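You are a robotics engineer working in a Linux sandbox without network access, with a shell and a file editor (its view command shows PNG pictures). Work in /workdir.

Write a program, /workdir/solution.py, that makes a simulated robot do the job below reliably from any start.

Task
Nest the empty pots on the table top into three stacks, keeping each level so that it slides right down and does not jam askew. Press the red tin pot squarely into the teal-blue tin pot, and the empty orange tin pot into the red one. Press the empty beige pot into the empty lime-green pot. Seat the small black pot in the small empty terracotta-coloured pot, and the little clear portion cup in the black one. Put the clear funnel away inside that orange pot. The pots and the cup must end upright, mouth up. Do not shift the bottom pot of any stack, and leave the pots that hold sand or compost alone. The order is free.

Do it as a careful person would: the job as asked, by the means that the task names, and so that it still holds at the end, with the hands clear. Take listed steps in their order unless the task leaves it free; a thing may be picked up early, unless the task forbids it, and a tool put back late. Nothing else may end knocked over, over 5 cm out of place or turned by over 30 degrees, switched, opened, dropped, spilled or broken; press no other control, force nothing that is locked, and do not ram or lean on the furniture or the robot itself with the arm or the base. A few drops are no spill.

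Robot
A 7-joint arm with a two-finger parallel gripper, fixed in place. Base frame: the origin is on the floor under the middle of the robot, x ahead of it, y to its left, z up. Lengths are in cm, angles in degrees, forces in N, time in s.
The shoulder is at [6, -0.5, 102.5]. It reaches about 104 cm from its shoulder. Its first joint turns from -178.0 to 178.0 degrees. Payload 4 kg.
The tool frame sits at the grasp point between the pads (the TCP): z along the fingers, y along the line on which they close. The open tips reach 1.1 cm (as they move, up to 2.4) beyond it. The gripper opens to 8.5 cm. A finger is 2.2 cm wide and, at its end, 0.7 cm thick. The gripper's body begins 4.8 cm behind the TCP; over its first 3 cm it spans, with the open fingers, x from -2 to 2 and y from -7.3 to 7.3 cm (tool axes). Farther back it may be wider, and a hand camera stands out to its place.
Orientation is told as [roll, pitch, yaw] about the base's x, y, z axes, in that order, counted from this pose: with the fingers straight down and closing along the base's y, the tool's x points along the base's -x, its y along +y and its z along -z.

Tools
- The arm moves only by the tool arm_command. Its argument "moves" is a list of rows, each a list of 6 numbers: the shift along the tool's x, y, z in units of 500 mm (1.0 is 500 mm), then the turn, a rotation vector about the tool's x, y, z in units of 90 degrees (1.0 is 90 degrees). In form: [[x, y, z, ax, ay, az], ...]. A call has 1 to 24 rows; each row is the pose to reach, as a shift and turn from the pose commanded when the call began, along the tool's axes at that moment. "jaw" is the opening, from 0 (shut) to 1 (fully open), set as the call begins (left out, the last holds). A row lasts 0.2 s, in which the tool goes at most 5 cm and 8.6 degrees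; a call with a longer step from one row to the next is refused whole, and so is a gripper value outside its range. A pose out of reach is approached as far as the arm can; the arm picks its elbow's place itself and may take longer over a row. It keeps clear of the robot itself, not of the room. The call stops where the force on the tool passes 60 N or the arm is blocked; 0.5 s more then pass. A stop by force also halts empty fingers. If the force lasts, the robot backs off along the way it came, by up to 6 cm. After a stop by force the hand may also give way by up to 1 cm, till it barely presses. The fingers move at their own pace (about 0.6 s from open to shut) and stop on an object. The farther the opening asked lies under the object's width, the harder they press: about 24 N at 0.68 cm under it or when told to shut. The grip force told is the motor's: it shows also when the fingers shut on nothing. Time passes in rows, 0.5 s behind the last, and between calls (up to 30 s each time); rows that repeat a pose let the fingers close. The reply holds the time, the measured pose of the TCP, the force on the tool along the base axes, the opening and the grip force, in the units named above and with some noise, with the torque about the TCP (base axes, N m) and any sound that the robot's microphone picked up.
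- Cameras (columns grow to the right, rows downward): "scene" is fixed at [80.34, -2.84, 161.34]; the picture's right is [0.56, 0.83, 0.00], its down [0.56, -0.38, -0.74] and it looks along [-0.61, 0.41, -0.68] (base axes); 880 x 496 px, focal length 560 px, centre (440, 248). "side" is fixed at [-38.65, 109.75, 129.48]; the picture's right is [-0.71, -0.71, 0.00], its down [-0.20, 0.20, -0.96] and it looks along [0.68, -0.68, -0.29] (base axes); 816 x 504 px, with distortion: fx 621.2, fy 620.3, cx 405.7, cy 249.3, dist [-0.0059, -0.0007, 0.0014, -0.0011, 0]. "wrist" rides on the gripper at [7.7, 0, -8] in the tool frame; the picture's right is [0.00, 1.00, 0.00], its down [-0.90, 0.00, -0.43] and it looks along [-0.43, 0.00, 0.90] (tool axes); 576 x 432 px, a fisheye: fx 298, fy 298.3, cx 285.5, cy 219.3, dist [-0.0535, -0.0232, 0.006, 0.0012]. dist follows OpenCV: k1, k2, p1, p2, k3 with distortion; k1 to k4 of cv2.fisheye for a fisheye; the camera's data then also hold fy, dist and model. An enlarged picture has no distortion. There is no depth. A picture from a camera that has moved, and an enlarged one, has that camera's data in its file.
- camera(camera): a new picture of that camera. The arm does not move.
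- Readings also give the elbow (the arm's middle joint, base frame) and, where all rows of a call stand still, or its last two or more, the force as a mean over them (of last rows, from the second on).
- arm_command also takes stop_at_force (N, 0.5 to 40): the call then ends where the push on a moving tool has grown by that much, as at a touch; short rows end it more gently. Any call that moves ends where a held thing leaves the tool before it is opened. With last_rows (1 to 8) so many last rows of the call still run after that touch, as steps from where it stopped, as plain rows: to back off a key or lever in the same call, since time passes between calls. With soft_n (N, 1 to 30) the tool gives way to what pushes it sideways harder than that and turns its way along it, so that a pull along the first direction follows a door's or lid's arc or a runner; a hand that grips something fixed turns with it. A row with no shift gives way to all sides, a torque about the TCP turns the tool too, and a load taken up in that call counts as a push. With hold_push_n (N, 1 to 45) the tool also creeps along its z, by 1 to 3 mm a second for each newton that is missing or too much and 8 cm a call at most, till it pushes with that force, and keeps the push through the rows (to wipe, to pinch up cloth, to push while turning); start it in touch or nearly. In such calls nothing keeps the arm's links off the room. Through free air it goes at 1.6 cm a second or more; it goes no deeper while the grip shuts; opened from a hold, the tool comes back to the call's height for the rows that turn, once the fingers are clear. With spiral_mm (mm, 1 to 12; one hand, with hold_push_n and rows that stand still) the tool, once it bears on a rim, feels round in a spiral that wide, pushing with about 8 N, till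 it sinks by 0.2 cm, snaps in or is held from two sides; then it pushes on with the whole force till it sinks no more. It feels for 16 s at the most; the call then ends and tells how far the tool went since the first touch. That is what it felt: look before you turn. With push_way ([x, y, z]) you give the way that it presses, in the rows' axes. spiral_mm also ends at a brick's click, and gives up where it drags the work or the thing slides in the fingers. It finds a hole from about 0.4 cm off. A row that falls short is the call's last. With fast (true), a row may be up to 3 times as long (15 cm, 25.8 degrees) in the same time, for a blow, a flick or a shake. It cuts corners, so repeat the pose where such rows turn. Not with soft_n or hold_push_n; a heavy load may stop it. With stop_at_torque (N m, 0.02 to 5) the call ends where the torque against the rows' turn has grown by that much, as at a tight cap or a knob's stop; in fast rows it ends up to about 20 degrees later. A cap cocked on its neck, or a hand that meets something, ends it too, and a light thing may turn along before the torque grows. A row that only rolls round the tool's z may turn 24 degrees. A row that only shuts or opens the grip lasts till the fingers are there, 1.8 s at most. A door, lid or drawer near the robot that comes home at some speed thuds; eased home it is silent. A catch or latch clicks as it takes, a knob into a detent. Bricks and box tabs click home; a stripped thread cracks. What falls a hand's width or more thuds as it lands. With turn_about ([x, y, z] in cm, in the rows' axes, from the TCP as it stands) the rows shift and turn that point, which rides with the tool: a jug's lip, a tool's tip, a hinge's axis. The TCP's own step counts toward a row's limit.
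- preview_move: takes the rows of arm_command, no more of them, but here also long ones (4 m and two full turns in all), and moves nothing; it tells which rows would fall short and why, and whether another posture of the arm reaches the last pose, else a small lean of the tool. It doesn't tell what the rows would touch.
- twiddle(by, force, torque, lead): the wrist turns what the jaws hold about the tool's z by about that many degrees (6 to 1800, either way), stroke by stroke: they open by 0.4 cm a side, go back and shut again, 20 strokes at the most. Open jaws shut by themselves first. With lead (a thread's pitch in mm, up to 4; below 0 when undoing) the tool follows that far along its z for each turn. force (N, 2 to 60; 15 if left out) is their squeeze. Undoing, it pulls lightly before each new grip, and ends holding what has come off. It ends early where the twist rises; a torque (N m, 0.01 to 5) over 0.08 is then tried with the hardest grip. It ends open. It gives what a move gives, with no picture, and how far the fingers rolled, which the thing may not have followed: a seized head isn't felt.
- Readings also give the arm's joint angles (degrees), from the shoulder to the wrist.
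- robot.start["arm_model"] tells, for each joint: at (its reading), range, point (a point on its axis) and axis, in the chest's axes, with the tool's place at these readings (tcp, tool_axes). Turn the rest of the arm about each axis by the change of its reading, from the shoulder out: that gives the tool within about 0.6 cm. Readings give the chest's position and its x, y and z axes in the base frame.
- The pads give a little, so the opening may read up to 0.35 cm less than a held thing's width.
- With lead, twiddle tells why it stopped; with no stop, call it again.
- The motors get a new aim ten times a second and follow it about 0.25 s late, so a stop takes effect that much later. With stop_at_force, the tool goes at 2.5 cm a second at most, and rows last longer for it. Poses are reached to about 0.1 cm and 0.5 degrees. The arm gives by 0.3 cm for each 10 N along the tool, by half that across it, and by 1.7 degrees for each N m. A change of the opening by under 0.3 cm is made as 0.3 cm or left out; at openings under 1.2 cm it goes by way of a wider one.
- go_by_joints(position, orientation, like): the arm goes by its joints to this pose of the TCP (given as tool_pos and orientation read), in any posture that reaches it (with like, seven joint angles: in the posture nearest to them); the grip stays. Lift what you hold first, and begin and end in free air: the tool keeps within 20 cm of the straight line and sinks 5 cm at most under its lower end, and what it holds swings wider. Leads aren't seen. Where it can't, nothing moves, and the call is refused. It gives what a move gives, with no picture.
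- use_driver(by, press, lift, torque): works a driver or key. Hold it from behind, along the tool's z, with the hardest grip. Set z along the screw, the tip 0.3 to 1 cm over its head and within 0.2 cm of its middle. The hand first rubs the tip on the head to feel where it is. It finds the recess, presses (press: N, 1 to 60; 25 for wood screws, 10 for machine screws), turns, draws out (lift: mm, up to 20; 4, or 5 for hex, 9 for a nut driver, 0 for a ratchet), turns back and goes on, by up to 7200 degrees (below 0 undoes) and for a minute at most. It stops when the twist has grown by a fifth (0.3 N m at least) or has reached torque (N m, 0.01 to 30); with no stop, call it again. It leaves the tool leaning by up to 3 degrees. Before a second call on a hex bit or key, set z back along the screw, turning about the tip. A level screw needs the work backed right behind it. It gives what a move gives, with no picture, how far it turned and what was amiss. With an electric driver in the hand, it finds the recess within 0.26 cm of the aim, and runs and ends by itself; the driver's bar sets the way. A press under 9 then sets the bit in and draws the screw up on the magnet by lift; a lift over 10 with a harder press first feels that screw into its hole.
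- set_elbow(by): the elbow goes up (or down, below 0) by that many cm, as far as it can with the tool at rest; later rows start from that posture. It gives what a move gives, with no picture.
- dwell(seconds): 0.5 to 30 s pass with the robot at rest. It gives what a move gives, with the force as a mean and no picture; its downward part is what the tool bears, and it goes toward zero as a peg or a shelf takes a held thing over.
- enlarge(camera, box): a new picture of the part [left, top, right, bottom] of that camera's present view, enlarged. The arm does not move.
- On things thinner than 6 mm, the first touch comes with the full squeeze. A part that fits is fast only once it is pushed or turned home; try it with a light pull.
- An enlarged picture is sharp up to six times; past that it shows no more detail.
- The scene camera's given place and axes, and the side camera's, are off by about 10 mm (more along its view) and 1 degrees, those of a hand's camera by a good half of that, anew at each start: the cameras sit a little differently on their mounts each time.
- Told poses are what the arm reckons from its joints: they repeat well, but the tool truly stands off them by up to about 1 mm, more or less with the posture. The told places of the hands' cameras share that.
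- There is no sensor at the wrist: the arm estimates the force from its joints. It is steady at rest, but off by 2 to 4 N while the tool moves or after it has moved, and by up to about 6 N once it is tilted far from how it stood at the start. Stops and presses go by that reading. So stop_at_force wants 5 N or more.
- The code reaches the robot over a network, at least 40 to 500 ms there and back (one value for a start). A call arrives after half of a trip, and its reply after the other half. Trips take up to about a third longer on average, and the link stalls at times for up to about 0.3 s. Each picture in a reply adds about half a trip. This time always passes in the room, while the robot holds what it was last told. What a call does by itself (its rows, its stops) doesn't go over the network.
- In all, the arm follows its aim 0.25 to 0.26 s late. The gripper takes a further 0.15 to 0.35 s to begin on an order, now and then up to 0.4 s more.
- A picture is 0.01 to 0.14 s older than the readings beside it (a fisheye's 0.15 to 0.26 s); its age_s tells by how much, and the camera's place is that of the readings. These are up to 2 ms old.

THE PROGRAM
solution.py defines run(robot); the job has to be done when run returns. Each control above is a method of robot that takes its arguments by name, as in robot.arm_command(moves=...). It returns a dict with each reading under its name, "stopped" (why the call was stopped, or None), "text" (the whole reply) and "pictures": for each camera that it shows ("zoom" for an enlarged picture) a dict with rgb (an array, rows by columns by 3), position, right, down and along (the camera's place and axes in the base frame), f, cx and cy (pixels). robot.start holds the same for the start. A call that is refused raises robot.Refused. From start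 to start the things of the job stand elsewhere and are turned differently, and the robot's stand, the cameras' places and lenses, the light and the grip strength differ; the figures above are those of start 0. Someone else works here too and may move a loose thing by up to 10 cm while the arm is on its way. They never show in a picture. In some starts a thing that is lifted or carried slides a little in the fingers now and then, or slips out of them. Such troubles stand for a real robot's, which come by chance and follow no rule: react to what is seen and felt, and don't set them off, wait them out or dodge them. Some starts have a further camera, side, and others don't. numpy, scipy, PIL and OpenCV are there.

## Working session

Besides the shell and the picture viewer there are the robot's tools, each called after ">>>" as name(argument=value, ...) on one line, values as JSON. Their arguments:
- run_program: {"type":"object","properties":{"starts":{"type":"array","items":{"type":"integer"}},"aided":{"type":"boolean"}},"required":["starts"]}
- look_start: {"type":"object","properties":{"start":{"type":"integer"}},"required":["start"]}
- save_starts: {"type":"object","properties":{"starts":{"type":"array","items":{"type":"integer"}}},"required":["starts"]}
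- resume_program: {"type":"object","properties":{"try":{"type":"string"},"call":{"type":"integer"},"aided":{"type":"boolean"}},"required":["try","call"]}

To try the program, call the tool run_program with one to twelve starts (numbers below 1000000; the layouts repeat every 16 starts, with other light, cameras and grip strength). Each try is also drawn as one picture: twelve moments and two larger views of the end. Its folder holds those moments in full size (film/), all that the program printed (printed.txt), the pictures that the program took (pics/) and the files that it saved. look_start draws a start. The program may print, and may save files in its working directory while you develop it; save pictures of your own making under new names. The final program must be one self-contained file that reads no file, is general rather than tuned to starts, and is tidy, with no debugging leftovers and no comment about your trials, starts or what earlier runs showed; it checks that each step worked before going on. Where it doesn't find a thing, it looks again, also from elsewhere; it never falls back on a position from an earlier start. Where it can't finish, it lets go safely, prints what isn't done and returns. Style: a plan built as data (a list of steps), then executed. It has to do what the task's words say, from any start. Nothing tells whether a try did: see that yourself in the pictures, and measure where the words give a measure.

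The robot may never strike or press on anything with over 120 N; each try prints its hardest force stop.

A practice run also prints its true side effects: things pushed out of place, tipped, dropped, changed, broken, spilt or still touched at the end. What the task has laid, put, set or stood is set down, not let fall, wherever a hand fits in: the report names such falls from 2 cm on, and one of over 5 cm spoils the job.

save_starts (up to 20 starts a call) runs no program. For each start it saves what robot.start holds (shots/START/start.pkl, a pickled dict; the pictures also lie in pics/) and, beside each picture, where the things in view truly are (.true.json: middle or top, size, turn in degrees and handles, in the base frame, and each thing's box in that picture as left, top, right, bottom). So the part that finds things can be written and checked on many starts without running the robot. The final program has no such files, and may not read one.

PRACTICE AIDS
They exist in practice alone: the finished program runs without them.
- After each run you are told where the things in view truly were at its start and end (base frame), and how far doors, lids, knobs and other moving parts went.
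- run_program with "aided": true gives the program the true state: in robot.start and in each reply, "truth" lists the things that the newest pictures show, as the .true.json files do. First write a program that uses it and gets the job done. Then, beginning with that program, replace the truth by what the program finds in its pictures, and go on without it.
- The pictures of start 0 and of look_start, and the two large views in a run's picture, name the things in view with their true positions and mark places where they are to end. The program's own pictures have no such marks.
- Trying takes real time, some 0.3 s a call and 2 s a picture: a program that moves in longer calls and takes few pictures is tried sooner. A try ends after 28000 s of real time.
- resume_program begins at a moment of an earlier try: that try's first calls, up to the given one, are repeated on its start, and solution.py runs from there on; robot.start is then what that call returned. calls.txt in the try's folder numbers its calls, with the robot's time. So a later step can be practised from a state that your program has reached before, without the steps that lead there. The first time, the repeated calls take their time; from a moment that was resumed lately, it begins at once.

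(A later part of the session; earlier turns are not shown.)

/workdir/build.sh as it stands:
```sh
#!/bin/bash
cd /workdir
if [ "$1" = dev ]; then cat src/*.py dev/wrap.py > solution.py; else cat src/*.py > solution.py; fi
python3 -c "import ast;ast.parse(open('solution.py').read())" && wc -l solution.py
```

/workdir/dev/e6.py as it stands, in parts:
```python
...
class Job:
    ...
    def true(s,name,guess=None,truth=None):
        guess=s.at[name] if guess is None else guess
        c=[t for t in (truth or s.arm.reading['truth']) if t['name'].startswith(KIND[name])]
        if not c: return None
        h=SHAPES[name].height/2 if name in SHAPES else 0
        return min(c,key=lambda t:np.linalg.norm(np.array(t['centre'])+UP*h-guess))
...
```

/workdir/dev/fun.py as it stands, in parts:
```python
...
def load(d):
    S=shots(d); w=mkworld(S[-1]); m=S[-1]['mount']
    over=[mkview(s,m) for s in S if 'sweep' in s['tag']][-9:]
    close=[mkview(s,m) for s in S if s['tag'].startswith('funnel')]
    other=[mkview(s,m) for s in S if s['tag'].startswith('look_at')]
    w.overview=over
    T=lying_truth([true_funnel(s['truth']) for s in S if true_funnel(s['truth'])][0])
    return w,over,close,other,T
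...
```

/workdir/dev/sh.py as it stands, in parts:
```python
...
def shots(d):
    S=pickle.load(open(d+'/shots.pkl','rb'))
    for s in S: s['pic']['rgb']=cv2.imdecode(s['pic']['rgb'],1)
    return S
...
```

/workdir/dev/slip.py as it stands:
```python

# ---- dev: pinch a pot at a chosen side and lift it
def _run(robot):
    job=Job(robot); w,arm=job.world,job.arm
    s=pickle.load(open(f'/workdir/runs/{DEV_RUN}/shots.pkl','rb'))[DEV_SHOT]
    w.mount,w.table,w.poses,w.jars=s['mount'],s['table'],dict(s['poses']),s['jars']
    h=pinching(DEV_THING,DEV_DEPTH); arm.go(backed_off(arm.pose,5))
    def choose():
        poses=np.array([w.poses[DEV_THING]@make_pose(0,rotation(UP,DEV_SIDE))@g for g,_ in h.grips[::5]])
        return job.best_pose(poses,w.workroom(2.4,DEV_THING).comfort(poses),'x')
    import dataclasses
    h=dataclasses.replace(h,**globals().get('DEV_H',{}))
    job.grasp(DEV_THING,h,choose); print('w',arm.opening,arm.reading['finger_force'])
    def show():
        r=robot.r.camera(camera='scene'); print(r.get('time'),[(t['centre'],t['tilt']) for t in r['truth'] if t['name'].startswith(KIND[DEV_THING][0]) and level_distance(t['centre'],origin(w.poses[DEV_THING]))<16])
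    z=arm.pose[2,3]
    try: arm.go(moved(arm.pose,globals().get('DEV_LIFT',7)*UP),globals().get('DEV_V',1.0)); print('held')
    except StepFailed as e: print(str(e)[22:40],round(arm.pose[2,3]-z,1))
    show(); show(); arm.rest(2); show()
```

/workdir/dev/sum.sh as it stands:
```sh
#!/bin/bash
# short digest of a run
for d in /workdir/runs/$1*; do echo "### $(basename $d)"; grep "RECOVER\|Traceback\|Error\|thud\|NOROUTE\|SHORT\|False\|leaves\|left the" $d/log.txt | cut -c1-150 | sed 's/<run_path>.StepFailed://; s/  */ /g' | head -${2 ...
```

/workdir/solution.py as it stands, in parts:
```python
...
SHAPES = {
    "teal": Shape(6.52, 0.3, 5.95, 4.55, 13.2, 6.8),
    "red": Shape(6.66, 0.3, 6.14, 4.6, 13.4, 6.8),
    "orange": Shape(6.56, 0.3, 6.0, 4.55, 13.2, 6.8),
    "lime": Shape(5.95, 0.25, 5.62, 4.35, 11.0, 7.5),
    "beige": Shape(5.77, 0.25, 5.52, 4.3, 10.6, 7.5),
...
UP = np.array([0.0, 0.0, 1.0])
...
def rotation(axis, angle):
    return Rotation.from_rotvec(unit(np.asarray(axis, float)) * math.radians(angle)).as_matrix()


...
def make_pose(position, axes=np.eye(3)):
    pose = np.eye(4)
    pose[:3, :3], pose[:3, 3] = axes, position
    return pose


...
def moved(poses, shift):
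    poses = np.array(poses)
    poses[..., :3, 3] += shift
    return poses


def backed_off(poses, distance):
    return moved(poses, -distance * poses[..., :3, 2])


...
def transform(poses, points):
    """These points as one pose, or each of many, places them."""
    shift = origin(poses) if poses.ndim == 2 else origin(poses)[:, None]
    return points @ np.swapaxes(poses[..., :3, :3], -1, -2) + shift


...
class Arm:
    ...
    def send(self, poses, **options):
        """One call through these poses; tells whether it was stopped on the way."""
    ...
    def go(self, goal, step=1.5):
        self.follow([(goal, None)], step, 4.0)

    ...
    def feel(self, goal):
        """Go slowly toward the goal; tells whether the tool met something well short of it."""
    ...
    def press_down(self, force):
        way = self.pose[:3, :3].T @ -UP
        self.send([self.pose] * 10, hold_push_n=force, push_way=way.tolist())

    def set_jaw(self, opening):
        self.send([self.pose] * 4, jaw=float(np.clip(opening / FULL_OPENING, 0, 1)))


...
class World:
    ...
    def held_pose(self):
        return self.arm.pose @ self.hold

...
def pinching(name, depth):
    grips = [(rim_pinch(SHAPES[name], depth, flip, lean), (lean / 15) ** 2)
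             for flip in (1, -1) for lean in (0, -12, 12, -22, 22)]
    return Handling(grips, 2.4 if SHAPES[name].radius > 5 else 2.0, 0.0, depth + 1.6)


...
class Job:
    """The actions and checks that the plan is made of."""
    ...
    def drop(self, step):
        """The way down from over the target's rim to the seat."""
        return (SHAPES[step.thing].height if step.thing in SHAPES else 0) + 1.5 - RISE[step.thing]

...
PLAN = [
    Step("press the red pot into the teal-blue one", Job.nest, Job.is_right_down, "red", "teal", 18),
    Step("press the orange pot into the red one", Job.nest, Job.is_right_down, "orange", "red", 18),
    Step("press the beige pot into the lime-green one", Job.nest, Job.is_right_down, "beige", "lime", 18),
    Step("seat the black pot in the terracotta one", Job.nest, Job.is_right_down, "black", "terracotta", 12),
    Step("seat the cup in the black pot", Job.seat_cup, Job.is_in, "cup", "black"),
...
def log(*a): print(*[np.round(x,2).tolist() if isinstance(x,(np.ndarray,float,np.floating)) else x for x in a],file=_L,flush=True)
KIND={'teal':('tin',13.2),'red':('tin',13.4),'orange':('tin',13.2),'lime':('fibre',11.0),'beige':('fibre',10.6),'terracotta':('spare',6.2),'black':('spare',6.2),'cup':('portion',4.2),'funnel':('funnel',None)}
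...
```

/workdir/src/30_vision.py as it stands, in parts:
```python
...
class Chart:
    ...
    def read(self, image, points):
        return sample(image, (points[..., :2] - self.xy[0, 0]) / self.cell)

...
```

>>> run_program(starts=[82,83,84,85,86,87], aided=true)

```text
start 82: the program ran to its end; ended at 702 s after 306 calls; force stops 0; side effects: none; picture: runs/047_start82/film.png
truly, at the start (base frame, cm): tin plant pot middle [47.5, 38.4, 91.7], turned -25.0 degrees; tin plant pot middle [26.2, 33.2, 91.6], turned 135.0 degrees; tin plant pot middle [41.5, 16.6, 91.6], turned -85.0 degrees; fibre plant pot middle [46.4, 54.7, 90.3], turned 135.0 degrees; fibre plant pot middle [31.8, 48.8, 90.5], turned 135.0 degrees; spare nursery pot middle [61.5, 36.1, 88.1], turned 135.0 degrees; spare nursery pot middle [12.6, 69.9, 88.1], turned 116.0 degrees; portion cup middle [7.8, 61.5, 87.1], turned 135.0 degrees; funnel middle [20.9, 54.7, 86.6], turned 100.0 degrees; planting stick middle [25.3, 19.1, 85.2], turned 99.0 degrees; cork stopper middle [17.8, 19.1, 87.2], turned -175.0 degrees
truly, at the end (base frame, cm): tin plant pot middle [26.0, 33.2, 95.4], turned -63.0 degrees; tin plant pot middle [26.0, 33.2, 91.6], turned 136.0 degrees; tin plant pot middle [26.0, 33.2, 97.7], turned -89.0 degrees; fibre plant pot middle [31.8, 48.6, 92.6], turned 56.0 degrees; fibre plant pot middle [31.8, 48.6, 90.5], turned 134.0 degrees; spare nursery pot middle [12.6, 69.9, 90.4], turned -163.0 degrees; spare nursery pot middle [12.6, 69.9, 88.1], turned 116.0 degrees; portion cup middle [12.5, 69.7, 89.8], turned 2.0 degrees; funnel middle [26.1, 33.4, 95.5], turned -37.0 degrees; cork stopper middle [17.8, 19.1, 87.2], turned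 -175.0 degrees; planting stick middle [25.3, 19.1, 85.2], turned 99.0 degrees; pebble middle [12.5, 45.2, 90.9], turned -57.0 degrees; cork stopper middle [7.3, 27.9, 87.2], turned 135.0 degrees; terrarium middle [4.3, 45.4, 98.5], turned 135.0 degrees; pebble middle [3.3, 48.0, 91.0], turned -176.0 degrees; pebble middle [17.7, 53.6, 85.9], turned 173.0 degrees
All steps are done.

start 83: the program ran to its end; ended at 687 s after 307 calls; force stops 0; side effects: none; picture: runs/047_start83/film.png
truly, at the start (base frame, cm): tin plant pot middle [47.5, 38.4, 91.7], turned -25.0 degrees; tin plant pot middle [26.2, 33.2, 91.6], turned 135.0 degrees; tin plant pot middle [40.2, 21.8, 91.6], turned 127.0 degrees; fibre plant pot middle [46.4, 54.7, 90.3], turned 135.0 degrees; fibre plant pot middle [31.8, 48.8, 90.5], turned 135.0 degrees; spare nursery pot middle [61.5, 36.1, 88.1], turned 135.0 degrees; spare nursery pot middle [14.8, 67.2, 88.1], turned 135.0 degrees; portion cup middle [7.8, 61.5, 87.1], turned 135.0 degrees; funnel middle [20.9, 54.7, 86.6], turned 100.0 degrees; pebble middle [12.5, 45.2, 90.9], turned -57.0 degrees; cork stopper middle [17.8, 19.1, 87.2], turned -175.0 degrees; cork stopper middle [7.3, 27.9, 87.2], turned 135.0 degrees; planting stick middle [25.3, 19.1, 85.2], turned 99.0 degrees; terrarium middle [4.3, 45.4, 98.5], turned 135.0 degrees; pebble middle [3.3, 48.0, 91.0], turned -176.0 degrees; pebble middle [17.7, 53.6, 85.9], turned 173.0 degrees
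truly, at the end (base frame, cm): tin plant pot middle [25.9, 33.1, 95.4], turned -63.0 degrees; tin plant pot middle [25.9, 33.1, 91.6], turned 135.0 degrees; tin plant pot middle [25.9, 33.1, 98.3], turned 127.0 degrees; fibre plant pot middle [31.8, 49.0, 92.9], turned -152.0 degrees; fibre plant pot middle [31.9, 49.0, 90.5], turned 135.0 degrees; spare nursery pot middle [14.8, 67.2, 90.3], turned -173.0 degrees; spare nursery pot middle [14.8, 67.2, 88.1], turned 133.0 degrees; portion cup middle [14.8, 67.1, 89.7], turned -45.0 degrees; funnel middle [26.1, 33.2, 96.1], turned -67.0 degrees; cork stopper middle [17.8, 19.1, 87.2], turned -175.0 degrees; planting stick middle [25.3, 19.1, 85.2], turned 99.0 degrees; pebble middle [12.5, 45.2, 90.9], turned -57.0 degrees; cork stopper middle [7.3, 27.9, 87.2], turned 135.0 degrees; terrarium middle [4.3, 45.4, 98.5], turned 135.0 degrees; pebble middle [3.3, 48.0, 91.0], turned -176.0 degrees; pebble middle [17.7, 53.6, 85.9], turned 173.0 degrees
All steps are done.

start 84: the program ran to its end; ended at 608 s after 292 calls; force stops 0; side effects: none; picture: runs/047_start84/film.png
truly, at the start (base frame, cm): tin plant pot middle [43.9, 41.9, 91.7], turned -25.0 degrees; tin plant pot middle [22.6, 36.8, 91.6], turned 135.0 degrees; tin plant pot middle [34.0, 19.6, 91.6], turned -124.0 degrees; fibre plant pot middle [42.8, 58.2, 90.3], turned 135.0 degrees; fibre plant pot middle [28.3, 52.3, 90.5], turned 135.0 degrees; spare nursery pot middle [58.0, 39.6, 88.1], turned 135.0 degrees; spare nursery pot middle [12.3, 68.9, 88.1], turned -39.0 degrees; portion cup middle [4.2, 65.1, 87.1], turned 135.0 degrees; funnel middle [17.4, 58.2, 86.6], turned 100.0 degrees; pebble middle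 [8.9, 48.8, 90.9], turned -57.0 degrees; terrarium middle [0.8, 48.9, 98.5], turned 135.0 degrees; cork stopper middle [3.8, 31.5, 87.2], turned 135.0 degrees; pebble middle [-0.2, 51.5, 91.0], turned -176.0 degrees; cork stopper middle [14.2, 22.7, 87.2], turned -175.0 degrees; planting stick middle [21.8, 22.6, 85.2], turned 99.0 degrees; pebble middle [14.2, 57.1, 85.9], turned 173.0 degrees
truly, at the end (base frame, cm): tin plant pot middle [22.6, 36.9, 95.4], turned -46.0 degrees; tin plant pot middle [22.7, 36.9, 91.6], turned 135.0 degrees; tin plant pot middle [22.6, 36.9, 98.3], turned -82.0 degrees; fibre plant pot middle [28.2, 52.2, 92.9], turned 64.0 degrees; fibre plant pot middle [28.2, 52.2, 90.5], turned 137.0 degrees; spare nursery pot middle [12.1, 69.0, 90.3], turned 178.0 degrees; spare nursery pot middle [12.1, 69.0, 88.1], turned -38.0 degrees; portion cup middle [12.0, 68.5, 89.7], turned 24.0 degrees; funnel middle [22.7, 37.0, 96.1], turned -57.0 degrees; pebble middle [8.9, 48.8, 90.9], turned -57.0 degrees; cork stopper middle [14.2, 22.7, 87.2], turned -175.0 degrees; cork stopper middle [3.8, 31.5, 87.2], turned 135.0 degrees; terrarium middle [0.8, 48.9, 98.5], turned 135.0 degrees; planting stick middle [21.8, 22.6, 85.2], turned 99.0 degrees; pebble middle [-0.2, 51.5, 91.0], turned -176.0 degrees; pebble middle [14.2, 57.1, 85.9], turned 173.0 degrees
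All steps are done.

start 85: the program ran to its end; ended at 684 s after 289 calls; force stops 0; side effects: none; picture: runs/047_start85/film.png
truly, at the start (base frame, cm): tin plant pot middle [43.9, 41.9, 91.7], turned -25.0 degrees; tin plant pot middle [22.6, 36.8, 91.6], turned 135.0 degrees; tin plant pot middle [36.1, 23.3, 91.6], turned 135.0 degrees; fibre plant pot middle [42.8, 58.2, 90.3], turned 135.0 degrees; fibre plant pot middle [28.3, 52.3, 90.5], turned 135.0 degrees; spare nursery pot middle [55.6, 32.3, 88.1], turned 50.0 degrees; spare nursery pot middle [11.3, 70.7, 88.1], turned 135.0 degrees; portion cup middle [4.2, 65.1, 87.1], turned 135.0 degrees; funnel middle [17.4, 58.2, 86.6], turned 100.0 degrees; pebble middle [8.9, 48.8, 90.9], turned -57.0 degrees; cork stopper middle [14.2, 22.7, 87.2], turned -175.0 degrees; cork stopper middle [3.8, 31.5, 87.2], turned 135.0 degrees; planting stick middle [21.8, 22.6, 85.2], turned 99.0 degrees; terrarium middle [0.8, 48.9, 98.5], turned 135.0 degrees; pebble middle [-0.2, 51.5, 91.0], turned -176.0 degrees; pebble middle [14.2, 57.1, 85.9], turned 173.0 degrees
truly, at the end (base frame, cm): tin plant pot middle [22.4, 36.7, 95.6], turned -33.0 degrees; tin plant pot middle [22.4, 36.7, 91.6], turned 135.0 degrees; tin plant pot middle [22.4, 36.7, 97.8], turned 148.0 degrees; fibre plant pot middle [28.2, 52.2, 93.2], turned -165.0 degrees; fibre plant pot middle [28.2, 52.2, 90.5], turned 136.0 degrees; spare nursery pot middle [11.4, 70.8, 90.3], turned 160.0 degrees; spare nursery pot middle [11.4, 70.8, 88.1], turned 135.0 degrees; portion cup middle [11.3, 70.6, 89.7], turned -1.0 degrees; funnel middle [22.5, 36.8, 95.6], turned -55.0 degrees; cork stopper middle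 [14.2, 22.7, 87.2], turned -175.0 degrees; planting stick middle [21.8, 22.6, 85.2], turned 99.0 degrees; pebble middle [8.9, 48.8, 90.9], turned -57.0 degrees; cork stopper middle [3.8, 31.5, 87.2], turned 135.0 degrees; terrarium middle [0.8, 48.9, 98.5], turned 135.0 degrees; pebble middle [-0.2, 51.5, 91.0], turned -176.0 degrees
All steps are done.

start 86: the program ran to its end; ended at 649 s after 282 calls; force stops 0; side effects: none; picture: runs/047_start86/film.png
truly, at the start (base frame, cm): tin plant pot middle [51.0, 34.8, 91.7], turned -25.0 degrees; tin plant pot middle [29.7, 29.7, 91.6], turned 135.0 degrees; tin plant pot middle [43.8, 13.0, 91.6], turned 49.0 degrees; fibre plant pot middle [49.9, 51.1, 90.3], turned 135.0 degrees; fibre plant pot middle [35.4, 45.3, 90.5], turned 135.0 degrees; spare nursery pot middle [65.1, 32.5, 88.1], turned 135.0 degrees; spare nursery pot middle [18.4, 63.6, 88.1], turned 135.0 degrees; portion cup middle [11.3, 58.0, 87.1], turned 135.0 degrees; funnel middle [24.4, 51.2, 86.6], turned 100.0 degrees; pebble middle [16.0, 41.7, 90.9], turned -57.0 degrees; terrarium middle [7.9, 41.9, 98.5], turned 135.0 degrees; pebble middle [6.9, 44.4, 91.0], turned -176.0 degrees; cork stopper middle [10.8, 24.4, 87.2], turned 135.0 degrees; cork stopper middle [21.3, 15.6, 87.2], turned -175.0 degrees; pebble middle [21.3, 50.1, 85.9], turned 173.0 degrees; planting stick middle [28.9, 15.6, 85.2], turned 99.0 degrees
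truly, at the end (base frame, cm): tin plant pot middle [29.7, 29.7, 95.5], turned -60.0 degrees; tin plant pot middle [29.7, 29.7, 91.6], turned 136.0 degrees; tin plant pot middle [29.7, 29.7, 98.4], turned 53.0 degrees; fibre plant pot middle [35.5, 45.2, 93.1], turned -155.0 degrees; fibre plant pot middle [35.5, 45.2, 90.5], turned 134.0 degrees; spare nursery pot middle [18.5, 63.5, 90.4], turned 146.0 degrees; spare nursery pot middle [18.5, 63.5, 88.1], turned 137.0 degrees; portion cup middle [18.3, 63.7, 89.8], turned -110.0 degrees; funnel middle [29.7, 29.8, 96.2], turned -80.0 degrees; pebble middle [16.0, 41.7, 90.9], turned -57.0 degrees; terrarium middle [7.9, 41.9, 98.5], turned 135.0 degrees; cork stopper middle [21.3, 15.6, 87.2], turned -175.0 degrees; cork stopper middle [10.8, 24.4, 87.2], turned 135.0 degrees; pebble middle [6.9, 44.4, 91.0], turned -176.0 degrees; planting stick middle [28.9, 15.6, 85.2], turned 99.0 degrees; pebble middle [21.3, 50.1, 85.9], turned 173.0 degrees
All steps are done.

start 87: the program ran to its end; ended at 791 s after 306 calls; force stops 0; side effects: none; picture: runs/047_start87/film.png
truly, at the start (base frame, cm): tin plant pot middle [51.0, 34.8, 91.7], turned -25.0 degrees; tin plant pot middle [29.7, 29.7, 91.6], turned 135.0 degrees; tin plant pot middle [44.4, 12.6, 91.6], turned -90.0 degrees; fibre plant pot middle [49.9, 51.1, 90.3], turned 135.0 degrees; fibre plant pot middle [35.4, 45.3, 90.5], turned 135.0 degrees; spare nursery pot middle [65.1, 32.5, 88.1], turned 135.0 degrees; spare nursery pot middle [15.7, 65.8, 88.1], turned 45.0 degrees; portion cup middle [11.3, 58.0, 87.1], turned 135.0 degrees; funnel middle [24.4, 51.2, 86.6], turned 100.0 degrees; planting stick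 middle [28.9, 15.6, 85.2], turned 99.0 degrees; cork stopper middle [21.3, 15.6, 87.2], turned -175.0 degrees; cork stopper middle [10.8, 24.4, 87.2], turned 135.0 degrees
truly, at the end (base frame, cm): tin plant pot middle [29.5, 29.7, 95.4], turned -74.0 degrees; tin plant pot middle [29.5, 29.7, 91.6], turned 135.0 degrees; tin plant pot middle [29.5, 29.7, 98.2], turned -91.0 degrees; fibre plant pot middle [35.4, 45.0, 92.5], turned 63.0 degrees; fibre plant pot middle [35.4, 45.0, 90.5], turned 140.0 degrees; spare nursery pot middle [15.6, 65.9, 90.4], turned 156.0 degrees; spare nursery pot middle [15.6, 65.9, 88.1], turned 44.0 degrees; portion cup middle [15.7, 65.8, 89.8], turned -96.0 degrees; funnel middle [29.6, 29.9, 96.0], turned -32.0 degrees; cork stopper middle [21.3, 15.6, 87.2], turned -175.0 degrees; planting stick middle [28.9, 15.6, 85.2], turned 99.0 degrees; pebble middle [16.0, 41.7, 90.9], turned -57.0 degrees; cork stopper middle [10.8, 24.4, 87.2], turned 135.0 degrees; terrarium middle [7.9, 41.9, 98.5], turned 135.0 degrees; pebble middle [6.9, 44.4, 91.0], turned -176.0 degrees; pebble middle [21.3, 50.1, 85.9], turned 173.0 degrees
All steps are done.
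```

```bash
cd /workdir && dev/sum.sh 047 8
```

```text
### 047_start82
 637.5 #61 track funnel 1 False [0.11] [42.09, 35.81, 85.11] err [-0.01, -0.09, 0.11] tilt 0.0/180
 656.7 #64 track funnel 1 False [0.06] [42.12, 35.81, 85.11] err [0.02, -0.09, 0.11] tilt 0.0/180
### 047_start83
 627.7 #61 track funnel 1 False [0.11] [45.06, 29.82, 85.13] err [-0.04, -0.18, 0.13] tilt 0.0/180
 643.5 #64 track funnel 1 False [0.06] [45.0, 29.84, 85.13] err [-0.1, -0.16, 0.13] tilt 0.0/180
### 047_start84
 547.3 #60 track funnel 1 False [0.09] [41.62, 34.31, 85.09] err [0.02, 0.01, 0.09] tilt 0.0/180
 563.9 #63 track funnel 1 False [0.07] [41.6, 34.29, 85.09] err [0.0, -0.01, 0.09] tilt 0.0/180
### 047_start85
 616.5 #60 track funnel 1 False [0.09] [41.18, 34.59, 85.09] err [-0.02, -0.11, 0.09] tilt 0.0/180
 635.9 #63 track funnel 1 False [0.07] [41.15, 34.59, 85.09] err [-0.05, -0.11, 0.09] tilt 0.0/180
### 047_start86
### 047_start87
 718.4 #61 track funnel 1 False [0.1] [47.77, 29.6, 85.05] err [-0.03, -0.0, 0.05] tilt 0.0/180
 739.5 #64 track funnel 1 False [0.01] [47.76, 29.62, 85.05] err [-0.04, 0.02, 0.05] tilt 0.0/180
```

View /workdir/runs/047_start85/film.png

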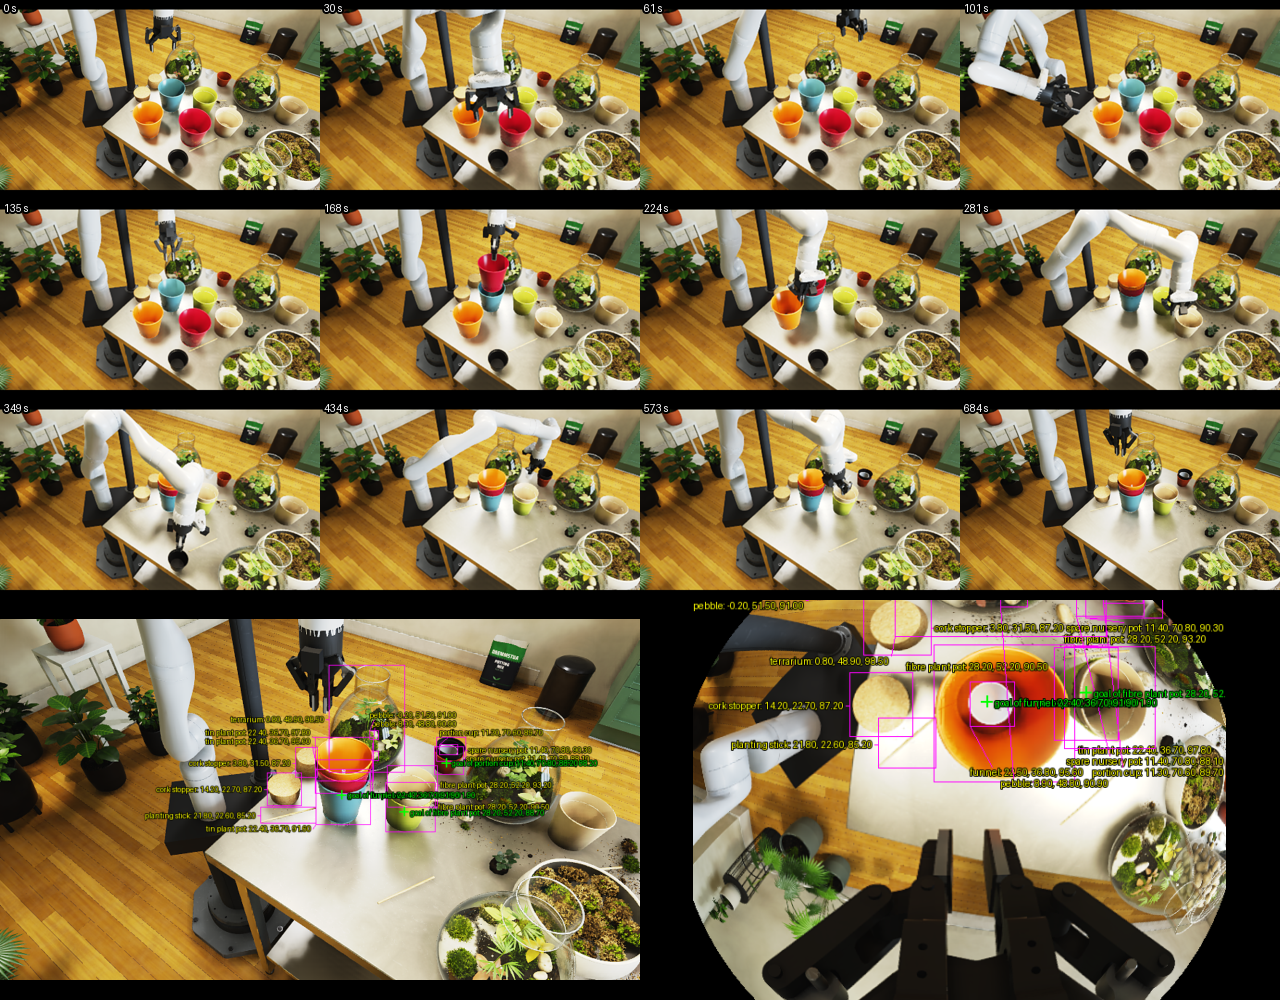

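```bash
cd /workdir && cat dev/x_press.py dev/x_repress.py dev/rb.sh dev/sb.sh; ls runs | awk -F_ '{print $1}' | uniq -c | tr '\n' ' '; grep -l "force" runs/*/log.txt | head -3; grep -n "lower\|pressed\|opened\|nested " runs/047_start85/log.txt | cut -c1-170
```

```text
FORCE=0
def run(robot):
    arm=Arm(robot)
    if FORCE:
        arm.press_down(FORCE); print(arm.reading['tool_pos'],arm.reading['contact_force'])
    arm.set_jaw(1.8); print(arm.reading['tool_pos'],arm.reading['contact_force'])
    arm.go(backed_off(arm.pose,5),1.0)

def run(robot):
    job=Job(robot); w=job.world; arm=job.arm
    w.table=85.0; w.jars=[(11.36,45.4),(37.46,77.2)]
    w.mount=nudged(np.eye(4),np.array([-0.12,0.75,-0.47,0.19,0.25,-0.17]))
    w.poses={'terracotta':w.resting('terracotta',(20.3,68.4)),'black':make_pose((20.3,68.4,93.6)),'cup':w.resting('cup',(14.8,61.5)),'beige':make_pose((38.8,48.8,98.4))}
    w.within={'black':'terracotta'}
    job.nest(Step('x',None,None,'black','terracotta',8))
    print(arm.reading['text'])
#!/bin/bash
# dev/rb.sh RUN SHOT STEP FORCE
cd /workdir; ./build.sh dev; echo "DEV_RUN,DEV_SHOT,DEV_STEP,DEV_FORCE='$1',$2,$3,$4" >> solution.py; cat dev/resume.py >> solution.py
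#!/bin/bash
cd /workdir; ./build.sh dev; echo "DEV_RUN,DEV_SHOT,DEV_THING,DEV_DEPTH,DEV_SIDE='$1',$2,'$3',$4,$5" >> solution.py; echo "$6" >> solution.py; cat dev/slip.py >> solution.py
      1 002       1 003       1 004       1 005       4 006       1 007       1 008       1 009       1 010       4 011       1 012       1 013       1 014       1 015       1 016       1 017       1 018       1 019       1 020       8 021       2 022       8 023       4 024       1 025       6 026       6 027      12 028       1 029       1 030       6 031       1 032       1 033       1 034       6 035       1 036       6 037       1 038       1 039       1 040       1 041       1 042       1 043       1 044       1 045       1 046       6 047 runs/004_start0/log.txt
runs/012_start3/log.txt
runs/021_start22/log.txt
26: 179.1 #20    lower z 101.88 F [-1.3, -0.2, -0.6] w 0.28 32.0 err [0.02, 0.15, 0.05] tilt 0.4/1
27: 182.1 #20    pressed z 101.76 F [-3.6, -3.1, 16.8] w 0.28 32.3 err [-0.03, 0.19, -0.03] tilt 0.7/1
28: 184.7 #20     opened z 101.78 F [-1.2, -0.5, -0.6] w 1.79 0.1 err [0.01, 0.25, -0.0] tilt 0.9/0
29: 201.3 #22     nested red 2 0.66 shift [-0.08, -0.12, 0.13] err [-0.06, -0.12, 0.01] tilt 0.8/0
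43: 247.6 #26    lower z 105.33 F [-1.2, -1.1, 0.1] w 0.31 31.8 err [-0.01, 0.08, 0.01] tilt 0.1/1
44: 250.5 #26    pressed z 105.0 F [-2.7, -1.3, 16.1] w 0.36 32.5 err [-0.08, 0.15, -0.14] tilt 0.2/0
45: 253.6 #26     opened z 105.03 F [-0.4, -0.7, -1.5] w 1.79 0.1 err [-0.06, 0.08, -0.09] tilt 0.1/0
46: 270.6 #28     nested orange 2 0.53 shift [0.09, -0.05, -0.05] err [-0.02, -0.09, 0.06] tilt 0.9/0
60: 315.6 #32    lower z 99.43 F [0.0, 0.3, 0.3] w 0.53 35.0 err [0.04, -0.03, -0.21] tilt 0.1/1
61: 318.6 #32    pressed z 99.22 F [0.3, -4.4, 17.0] w 0.56 34.3 err [0.13, -0.01, -0.3] tilt 0.4/1
62: 321.2 #32     opened z 99.23 F [0.4, 0.1, -1.1] w 1.79 0.1 err [0.09, 0.01, -0.27] tilt 0.5/1
63: 336.5 #34     nested beige 2 0.55 shift [0.07, -0.13, 0.33] err [-0.01, -0.11, 0.12] tilt 1.6/1
77: 380.0 #38    lower z 94.36 F [0.3, -0.8, 2.8] w 0.48 34.2 err [-0.19, 0.04, 0.05] tilt 0.4/2
78: 383.0 #38    pressed z 94.11 F [1.2, -2.0, 11.4] w 0.48 33.8 err [-0.12, -0.05, 0.03] tilt 0.8/1
79: 385.6 #38     opened z 94.07 F [1.3, -0.1, 0.1] w 1.79 0.1 err [-0.11, -0.02, 0.0] tilt 1.0/0
80: 403.0 #40     nested black 2 0.61 shift [0.19, 0.2, -0.13] err [0.03, -0.03, -0.05] tilt 0.7/0
93: 458.1 #44    lower z 92.46 F [1.4, -0.3, 6.2] w 2.52 0.1 err [0.39, 0.37, 0.19] tilt 0.4/1
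94: 460.4 #44     opened z 92.02 F [1.0, -1.1, -1.2] w 0.0 27.5 err [0.11, 0.25, -0.36] tilt 0.3/0
106: 585.8 #57     lower z 87.61 F [4.0, -0.6, 2.3] w 5.6 32.7 err [-0.07, -0.07, -0.11] tilt 33.1/147
107: 588.1 #57      opened z 87.63 F [4.1, -0.5, 2.5] w 7.59 0.0 err [-0.36, 2.03, 1.11] tilt 33.1/180
122: 669.3 #64    lower z 100.25 F [0.2, -0.8, 1.5] w 0.87 37.0 err [-0.02, -0.04, 0.01] tilt 0.0/180
123: 671.6 #64     opened z 100.25 F [0.1, -0.5, 1.2] w 1.57 0.1 err [-0.01, -0.04, 0.01] tilt 0.0/180
```

```bash
cd /workdir && grep -n "" runs/047_start85/calls.txt | awk -F'[ \t]+' '{print}' | sed -n '100,140p' | cut -c1-130; sed -n 52,63p runs/047_start85/log.txt | cut -c1-150
```

```text
100:100 233.6 s arm_command
101:101 235.0 s dwell
102:102 235.4 s camera
103:103 237.3 s arm_command
104:104 243.0 s arm_command
105:105 247.6 s arm_command
106:106 250.5 s arm_command
107:107 253.6 s arm_command
108:108 255.7 s arm_command
109:109 257.2 s dwell
110:110 258.8 s arm_command
111:111 260.1 s arm_command
112:112 262.9 s arm_command
113:113 264.3 s dwell
114:114 264.7 s camera
115:115 269.1 s arm_command
116:116 270.6 s dwell
117:117 271.0 s camera
118:118 274.4 s arm_command
119:119 280.6 s arm_command
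120:120 281.9 s arm_command
121:121 283.3 s dwell
122:122 283.8 s camera
123:123 285.5 s arm_command
124:124 288.6 s arm_command
125:125 290.1 s dwell
126:126 290.5 s camera
127:127 293.1 s arm_command
128:128 295.7 s arm_command
129:129 297.1 s dwell
130:130 297.6 s camera
131:131 303.4 s arm_command
132:132 304.9 s dwell
133:133 305.3 s camera
134:134 307.1 s arm_command
135:135 312.9 s arm_command
136:136 315.6 s arm_command
137:137 318.6 s arm_command
138:138 321.2 s arm_command
139:139 323.3 s arm_command
140:140 324.7 s dwell
 290.1 #30      track beige 1 True [0.58] [42.85, 58.02, 95.69] err [0.05, -0.18, 0.09] tilt 0.0/0
 293.1 #30     grasp z 96.35 F [-0.4, -1.7, 1.5] w 0.53 35.5 
 297.1 #31     held 0.57 [-0.02, 0.0, 0.2] 1.0 err [-0.09, -0.04, 0.02] tilt 1.1/1
 297.1 #31    take z 103.34 F [0.5, -1.3, -1.8] w 0.53 34.7 err [-0.09, -0.04, 0.02] tilt 1.1/1
 297.1 #31     pose to put it in score 5.73 of 16 at [32.6, 48.62, 99.12] tilt 7.57
 304.9 #32      held 0.41 [-0.05, 0.0, 0.2] 2.0 err [0.01, 0.07, -0.18] tilt 2.1/2
 304.9 #32      track lime 1 True [0.51] [28.27, 52.21, 96.09] err [-0.03, -0.09, 0.09] tilt 0.0/0
 307.1 #32    carry_to z 109.19 F [1.3, -1.7, -1.3] w 0.53 34.8 err [0.02, 0.08, -0.22] tilt 0.2/1
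 315.6 #32    lower z 99.43 F [0.0, 0.3, 0.3] w 0.53 35.0 err [0.04, -0.03, -0.21] tilt 0.1/1
 318.6 #32    pressed z 99.22 F [0.3, -4.4, 17.0] w 0.56 34.3 err [0.13, -0.01, -0.3] tilt 0.4/1
 321.2 #32     opened z 99.23 F [0.4, 0.1, -1.1] w 1.79 0.1 err [0.09, 0.01, -0.27] tilt 0.5/1
 336.5 #34     nested beige 2 0.55 shift [0.07, -0.13, 0.33] err [-0.01, -0.11, 0.12] tilt 1.6/1
```

```bash
cd /workdir && grep -il "goal" -r shots/0 start0 runs/047_start85 2>/dev/null | head; ls start0 start0/pics runs/047_start85 runs/047_start85/film; python3 -c "
import json,glob
f=sorted(glob.glob('shots/*/pics/*scene.true.json'))[0]; d=json.load(open(f)); print(f); 
d=d if isinstance(d,list) else d.get('things',d)
for t in d[:4]: print(t)"
```

```text
shots/0/start.pkl
runs/047_start85/solution.py
runs/047_start85:
calls.txt
film
film.png
joints.txt
log.txt
pics
printed.txt
shots.pkl
solution.py

runs/047_start85/film:
00_0s.png
01_30s.png
02_61s.png
03_101s.png
04_135s.png
05_168s.png
06_224s.png
07_281s.png
08_349s.png
09_434s.png
10_573s.png
11_684s.png

start0:
pics

start0/pics:
000_scene.json
000_scene.png
000_side.json
000_side.png
000_wrist.json
000_wrist.png
shots/0/pics/000_scene.true.json
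{'name': 'tin plant pot', 'centre': [47.5, 45.4, 91.7], 'size': [13.0, 12.7, 13.4], 'yaw': -25.0, 'tilt': 0, 'foot_top_z': [85.0, 98.4], 'box': [545, 286, 640, 399]}
{'name': 'tin plant pot', 'centre': [26.2, 40.3, 91.6], 'size': [12.9, 12.6, 13.2], 'yaw': 135.0, 'tilt': 0, 'foot_top_z': [85.0, 98.2], 'box': [439, 224, 519, 323]}
{'name': 'tin plant pot', 'centre': [37.5, 22.7, 91.6], 'size': [12.9, 12.6, 13.2], 'yaw': 44.0, 'tilt': 0, 'foot_top_z': [85.0, 98.2], 'box': [378, 305, 473, 420]}
{'name': 'fibre plant pot', 'centre': [46.4, 61.7, 90.3], 'size': [11.8, 11.5, 10.6], 'yaw': 135.0, 'tilt': 0, 'foot_top_z': [85.0, 95.6], 'box': [618, 261, 694, 346]}
```

View /workdir/start0/pics/000_scene.png

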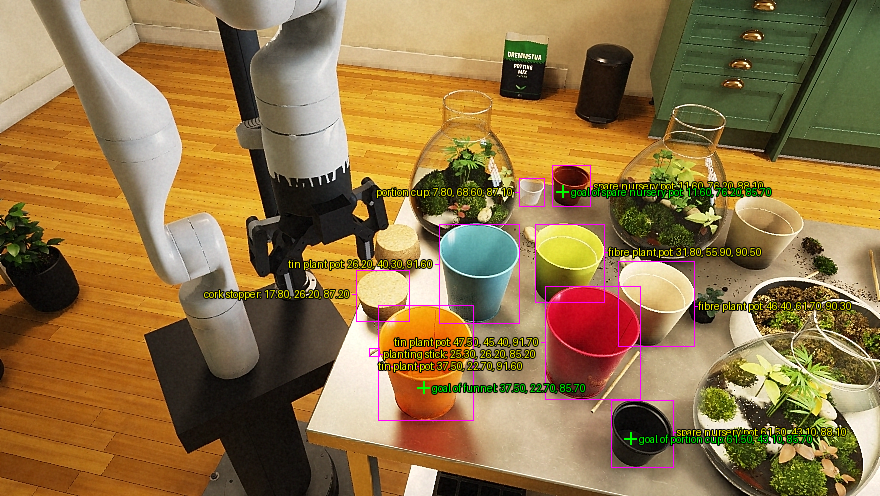

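```bash
cd /workdir && python3 -c "
from PIL import Image
ims=[]
for r in ('047_start85','047_start87'):
    im=Image.open(f'runs/{r}/film.png')
    ims.append(im.crop((300,730,640,830)).resize((1190,350),Image.LANCZOS))
    ims.append(im.crop((940,660,1280,760)).resize((1190,350),Image.LANCZOS))
o=Image.new('RGB',(1190,1400))
for i,m in enumerate(ims): o.paste(m,(0,350*i))
o.save('v/marks.png')"
```

```text
(no output)
```

View /workdir/v/marks.png

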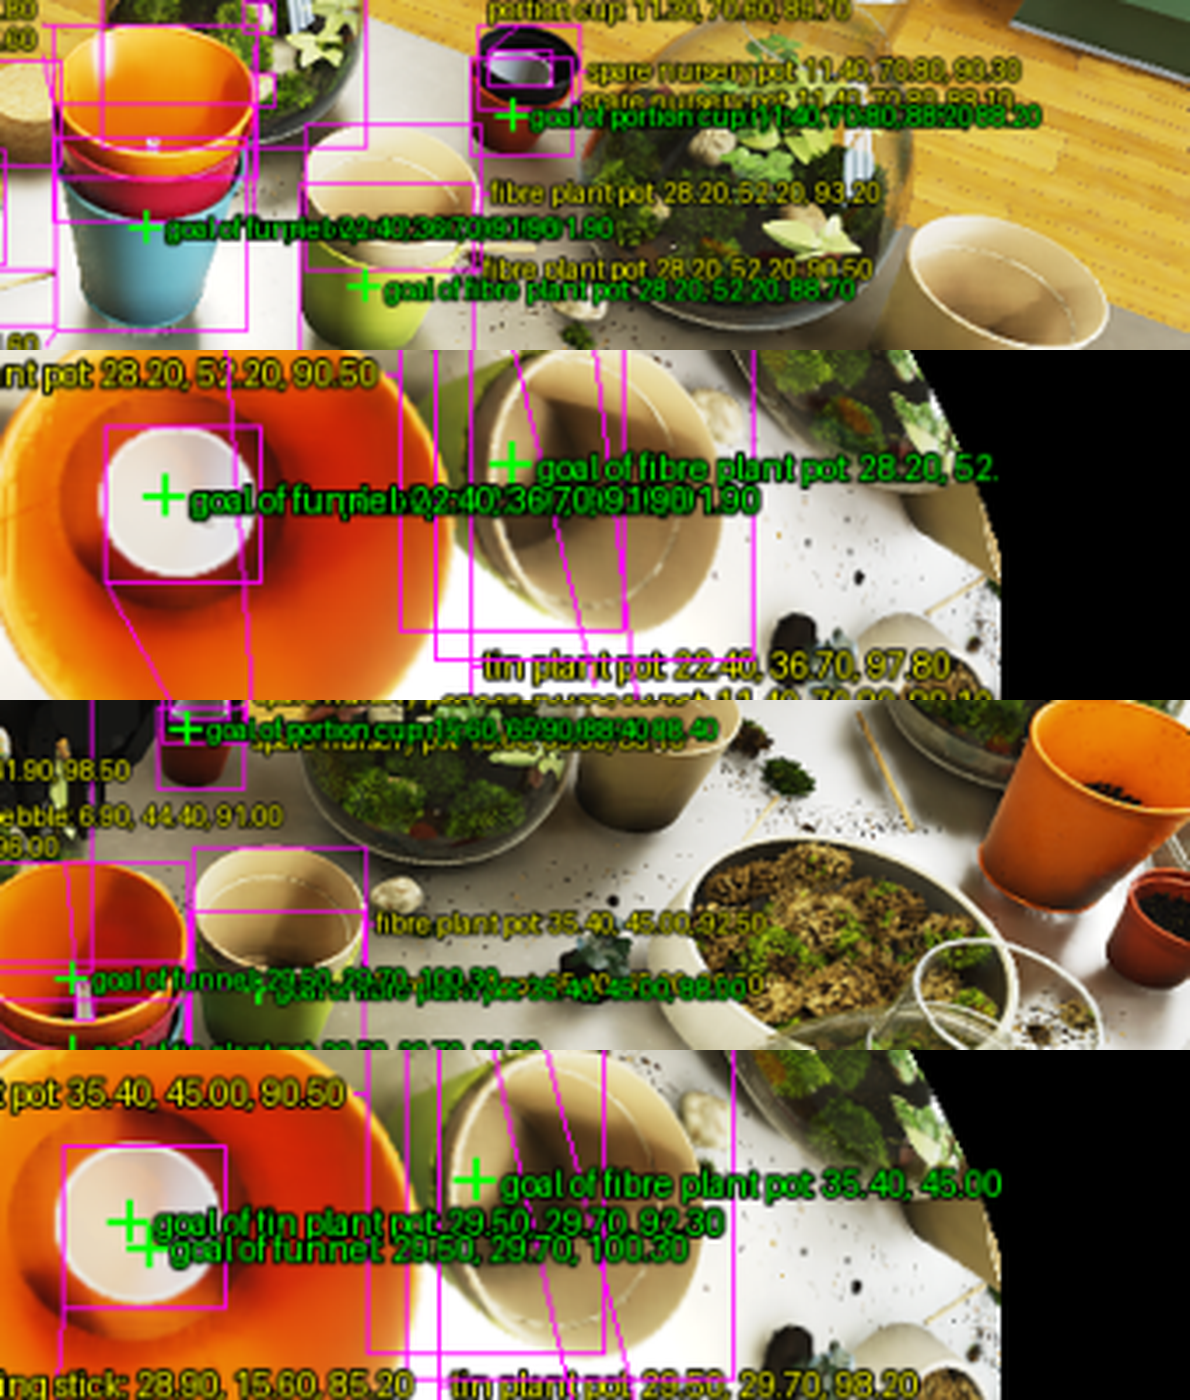

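```bash
cd /workdir && cat > dev/x_wiggle.py <<'EOF'

def _run(robot):
    job=Job(robot); w,arm=job.world,job.arm
    s=pickle.load(open(f'/workdir/runs/{DEV_RUN}/shots.pkl','rb'))[DEV_SHOT+1]
    s0=pickle.load(open(f'/workdir/runs/{DEV_RUN}/shots.pkl','rb'))[DEV_SHOT]
    w.mount,w.table,w.poses,w.jars=s['mount'],s['table'],dict(s['poses']),s['jars']
    step=[t for t in PLAN if t.thing==DEV_THING][0]
    seat=job.seat(step); top=moved(seat,job.drop(step)*UP)
    hold=inv(arm.pose)@top; w.held,w.hold=step.thing,hold; job.handling=pinching(step.thing,1.8)
    def show(tag):
        T=[min([t for t in ST['truth'] if t['name'].startswith(KIND[n][0]) and KIND[n][1]==t['size'][2]],key=lambda t:norm(t['centre']-transform(p,-UP*SHAPES[n].height/2))) for n,p in ((step.thing,w.held_pose()),(step.target,w.poses[step.target]))]
        d=(T[0]['yaw']-T[1]['yaw']+12.86)%25.714-12.86
        log(tag,T[0]['centre'],T[1]['centre'],T[1]['yaw'],'mis',round(d,1),'F',arm.reading['contact_force'])
    at=lambda a,h: moved(seat@make_pose(0,rotation(UP,a)),h*UP)@inv(hold)
    arm.feel(at(0,H0)); show('start')
    WIGGLE(arm,at,show)
    arm.press_down(step.force); show('pressed')
    arm.set_jaw(1.8); show('open')
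    arm.go(backed_off(arm.pose,5),1.0); show('end')
H0=0.3
def WIGGLE(arm,at,show):
    a,h=0,H0
    for k in range(7):
        s=(-1)**k; A=13-k
        n=math.ceil(abs(s*A-a)/6)
        rows=[at(x,h) for x in np.linspace(a,s*A,n+1)[1:]]; rows+=[rows[-1]]
        a=s*(A-4); rows+=[at(a,h)]; h-=0.14; rows+=[at(a,h)]*2
        arm.send(rows); show(k)
EOF
cat > dev/wb.sh <<'EOF'
#!/bin/bash
cd /workdir; ./build.sh dev; cat dev/x_wiggle.py >> solution.py; echo "DEV_RUN,DEV_SHOT,DEV_THING='$1',$2,'$3'" >> solution.py; echo "$4" >> solution.py
EOF
chmod +x dev/wb.sh; dev/wb.sh 047_start85 32 beige
```

```text
1810 solution.py
```

>>> resume_program(try="047_start85", call=134, aided=true)

```text
start 85: the program ran to its end; ended at 307 s after 0 calls; force stops 0; side effects: beige pot is still touched; picture: runs/048_start85/film.png
truly, at the start (base frame, cm): tin plant pot middle [43.9, 41.9, 91.7], turned -25.0 degrees; tin plant pot middle [22.6, 36.8, 91.6], turned 135.0 degrees; tin plant pot middle [36.1, 23.3, 91.6], turned 135.0 degrees; fibre plant pot middle [42.8, 58.2, 90.3], turned 135.0 degrees; fibre plant pot middle [28.3, 52.3, 90.5], turned 135.0 degrees; spare nursery pot middle [55.6, 32.3, 88.1], turned 50.0 degrees; spare nursery pot middle [11.3, 70.7, 88.1], turned 135.0 degrees; portion cup middle [4.2, 65.1, 87.1], turned 135.0 degrees; funnel middle [17.4, 58.2, 86.6], turned 100.0 degrees; pebble middle [8.9, 48.8, 90.9], turned -57.0 degrees; cork stopper middle [14.2, 22.7, 87.2], turned -175.0 degrees; cork stopper middle [3.8, 31.5, 87.2], turned 135.0 degrees; planting stick middle [21.8, 22.6, 85.2], turned 99.0 degrees; terrarium middle [0.8, 48.9, 98.5], turned 135.0 degrees; pebble middle [-0.2, 51.5, 91.0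], turned -176.0 degrees; pebble middle [14.2, 57.1, 85.9], turned 173.0 degrees
truly, at the end (base frame, cm): tin plant pot middle [22.4, 36.7, 95.6], turned -33.0 degrees; tin plant pot middle [22.4, 36.7, 91.6], turned 135.0 degrees; tin plant pot middle [22.4, 36.7, 97.8], turned 148.0 degrees; fibre plant pot middle [28.3, 52.1, 103.0], turned -165.0 degrees; fibre plant pot middle [28.3, 52.3, 90.5], turned 135.0 degrees; spare nursery pot middle [55.6, 32.3, 88.1], turned 50.0 degrees; spare nursery pot middle [11.3, 70.7, 88.1], turned 135.0 degrees; portion cup middle [4.2, 65.1, 87.1], turned 135.0 degrees; funnel middle [17.4, 58.2, 86.6], turned 100.0 degrees; planting stick middle [23.2, 60.2, 85.2], turned 78.0 degrees; moss scrap middle [25.4, 62.8, 85.4], turned -156.0 degrees; planting stick middle [48.7, 46.2, 85.2], turned 105.0 degrees; stray moss clump middle [34.1, 67.0, 85.6], turned -156.0 degrees; pebble middle [8.9, 48.8, 90.9], turned -57.0 degrees; pebble middle [31.0, 68.3, 86.0], turned -116.0 degrees; pebble middle [14.2, 57.1, 85.9], turned 173.0 degrees
 1804, in _i
    def _i(s,*a): _init(s,*a); ST['world']=s
                  ~~~~~^^^^^^
  File "solution.py", line 913, in __init__
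    self.camera = inv(arm.pose) @ View(robot.start["pictures"]["wrist"]).told
                                       ~~~~~~~~~~~~~~~~~~~~~~~^^^^^^^^^
KeyError: 'wrist'
```

```bash
cd /workdir && cat runs/048*/log.txt | cut -c1-150
```

```text
Traceback (most recent call last):
  File "solution.py", line 1808, in run
    try: _run(Spy(robot))
         ~~~~^^^^^^^^^^^^
  File "solution.py", line 1813, in _run
    job=Job(robot); w,arm=job.world,job.arm
  File "solution.py", line 1343, in __init__
    self.world = World(robot, self.arm)
                 ~~~~~^^^^^^^^^^^^^^^^^
  File "solution.py", line 1804, in _i
    def _i(s,*a): _init(s,*a); ST['world']=s
                  ~~~~~^^^^^^
  File "solution.py", line 913, in __init__
    self.camera = inv(arm.pose) @ View(robot.start["pictures"]["wrist"]).told
                                       ~~~~~~~~~~~~~~~~~~~~~~~^^^^^^^^^
KeyError: 'wrist'
```

```bash
cd /workdir && python3 - <<'EOF'
s=open('dev/x_wiggle.py').read()
s=s.replace("    job=Job(robot); w,arm=job.world,job.arm\n","    robot.start=robot.r.camera(camera='wrist'); ST['truth']=robot.start.get('truth')\n    job=Job(robot); w,arm=job.world,job.arm\n")
s=s.replace("    def show(tag):\n","    def show(tag):\n        ST['truth']=robot.r.camera(camera='scene')['truth']\n")
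open('dev/x_wiggle.py','w').write(s)
EOF
dev/wb.sh 047_start85 32 beige
```

```text
1810 solution.py
```

>>> resume_program(try="047_start85", call=134, aided=true)

```text
start 85: the program ran to its end; ended at 308 s after 1 calls; force stops 0; side effects: beige pot is still touched; picture: runs/049_start85/film.png
truly, at the start (base frame, cm): tin plant pot middle [43.9, 41.9, 91.7], turned -25.0 degrees; tin plant pot middle [22.6, 36.8, 91.6], turned 135.0 degrees; tin plant pot middle [36.1, 23.3, 91.6], turned 135.0 degrees; fibre plant pot middle [42.8, 58.2, 90.3], turned 135.0 degrees; fibre plant pot middle [28.3, 52.3, 90.5], turned 135.0 degrees; spare nursery pot middle [55.6, 32.3, 88.1], turned 50.0 degrees; spare nursery pot middle [11.3, 70.7, 88.1], turned 135.0 degrees; portion cup middle [4.2, 65.1, 87.1], turned 135.0 degrees; funnel middle [17.4, 58.2, 86.6], turned 100.0 degrees; pebble middle [8.9, 48.8, 90.9], turned -57.0 degrees; cork stopper middle [14.2, 22.7, 87.2], turned -175.0 degrees; cork stopper middle [3.8, 31.5, 87.2], turned 135.0 degrees; planting stick middle [21.8, 22.6, 85.2], turned 99.0 degrees; terrarium middle [0.8, 48.9, 98.5], turned 135.0 degrees; pebble middle [-0.2, 51.5, 91.0], turned -176.0 degrees; pebble middle [14.2, 57.1, 85.9], turned 173.0 degrees
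truly, at the end (base frame, cm): tin plant pot middle [22.4, 36.7, 95.6], turned -33.0 degrees; tin plant pot middle [22.4, 36.7, 91.6], turned 135.0 degrees; tin plant pot middle [22.4, 36.7, 97.8], turned 148.0 degrees; fibre plant pot middle [28.3, 52.1, 103.0], turned -165.0 degrees; fibre plant pot middle [28.3, 52.3, 90.5], turned 135.0 degrees; spare nursery pot middle [55.6, 32.3, 88.1], turned 50.0 degrees; spare nursery pot middle [11.3, 70.7, 88.1], turned 135.0 degrees; portion cup middle [4.2, 65.1, 87.1], turned 135.0 degrees; funnel middle [17.4, 58.2, 86.6], turned 100.0 degrees; planting stick middle [23.2, 60.2, 85.2], turned 78.0 degrees; moss scrap middle [25.4, 62.8, 85.4], turned -156.0 degrees; planting stick middle [48.7, 46.2, 85.2], turned 105.0 degrees; stray moss clump middle [34.1, 67.0, 85.6], turned -156.0 degrees; pebble middle [8.9, 48.8, 90.9], turned -57.0 degrees; pebble middle [31.0, 68.3, 86.0], turned -116.0 degrees; pebble middle [14.2, 57.1, 85.9], turned 173.0 degrees
@ View(robot.start["pictures"]["wrist"]).told
                      ^^^^^^^^
  File "solution.py", line 353, in pose
    axes = Rotation.from_euler("xyz", self.reading["orientation"], degrees=True).as_matrix()
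                                      ~~~~~~~~~~~~^^^^^^^^^^^^^^^
KeyError: 'orientation'
```

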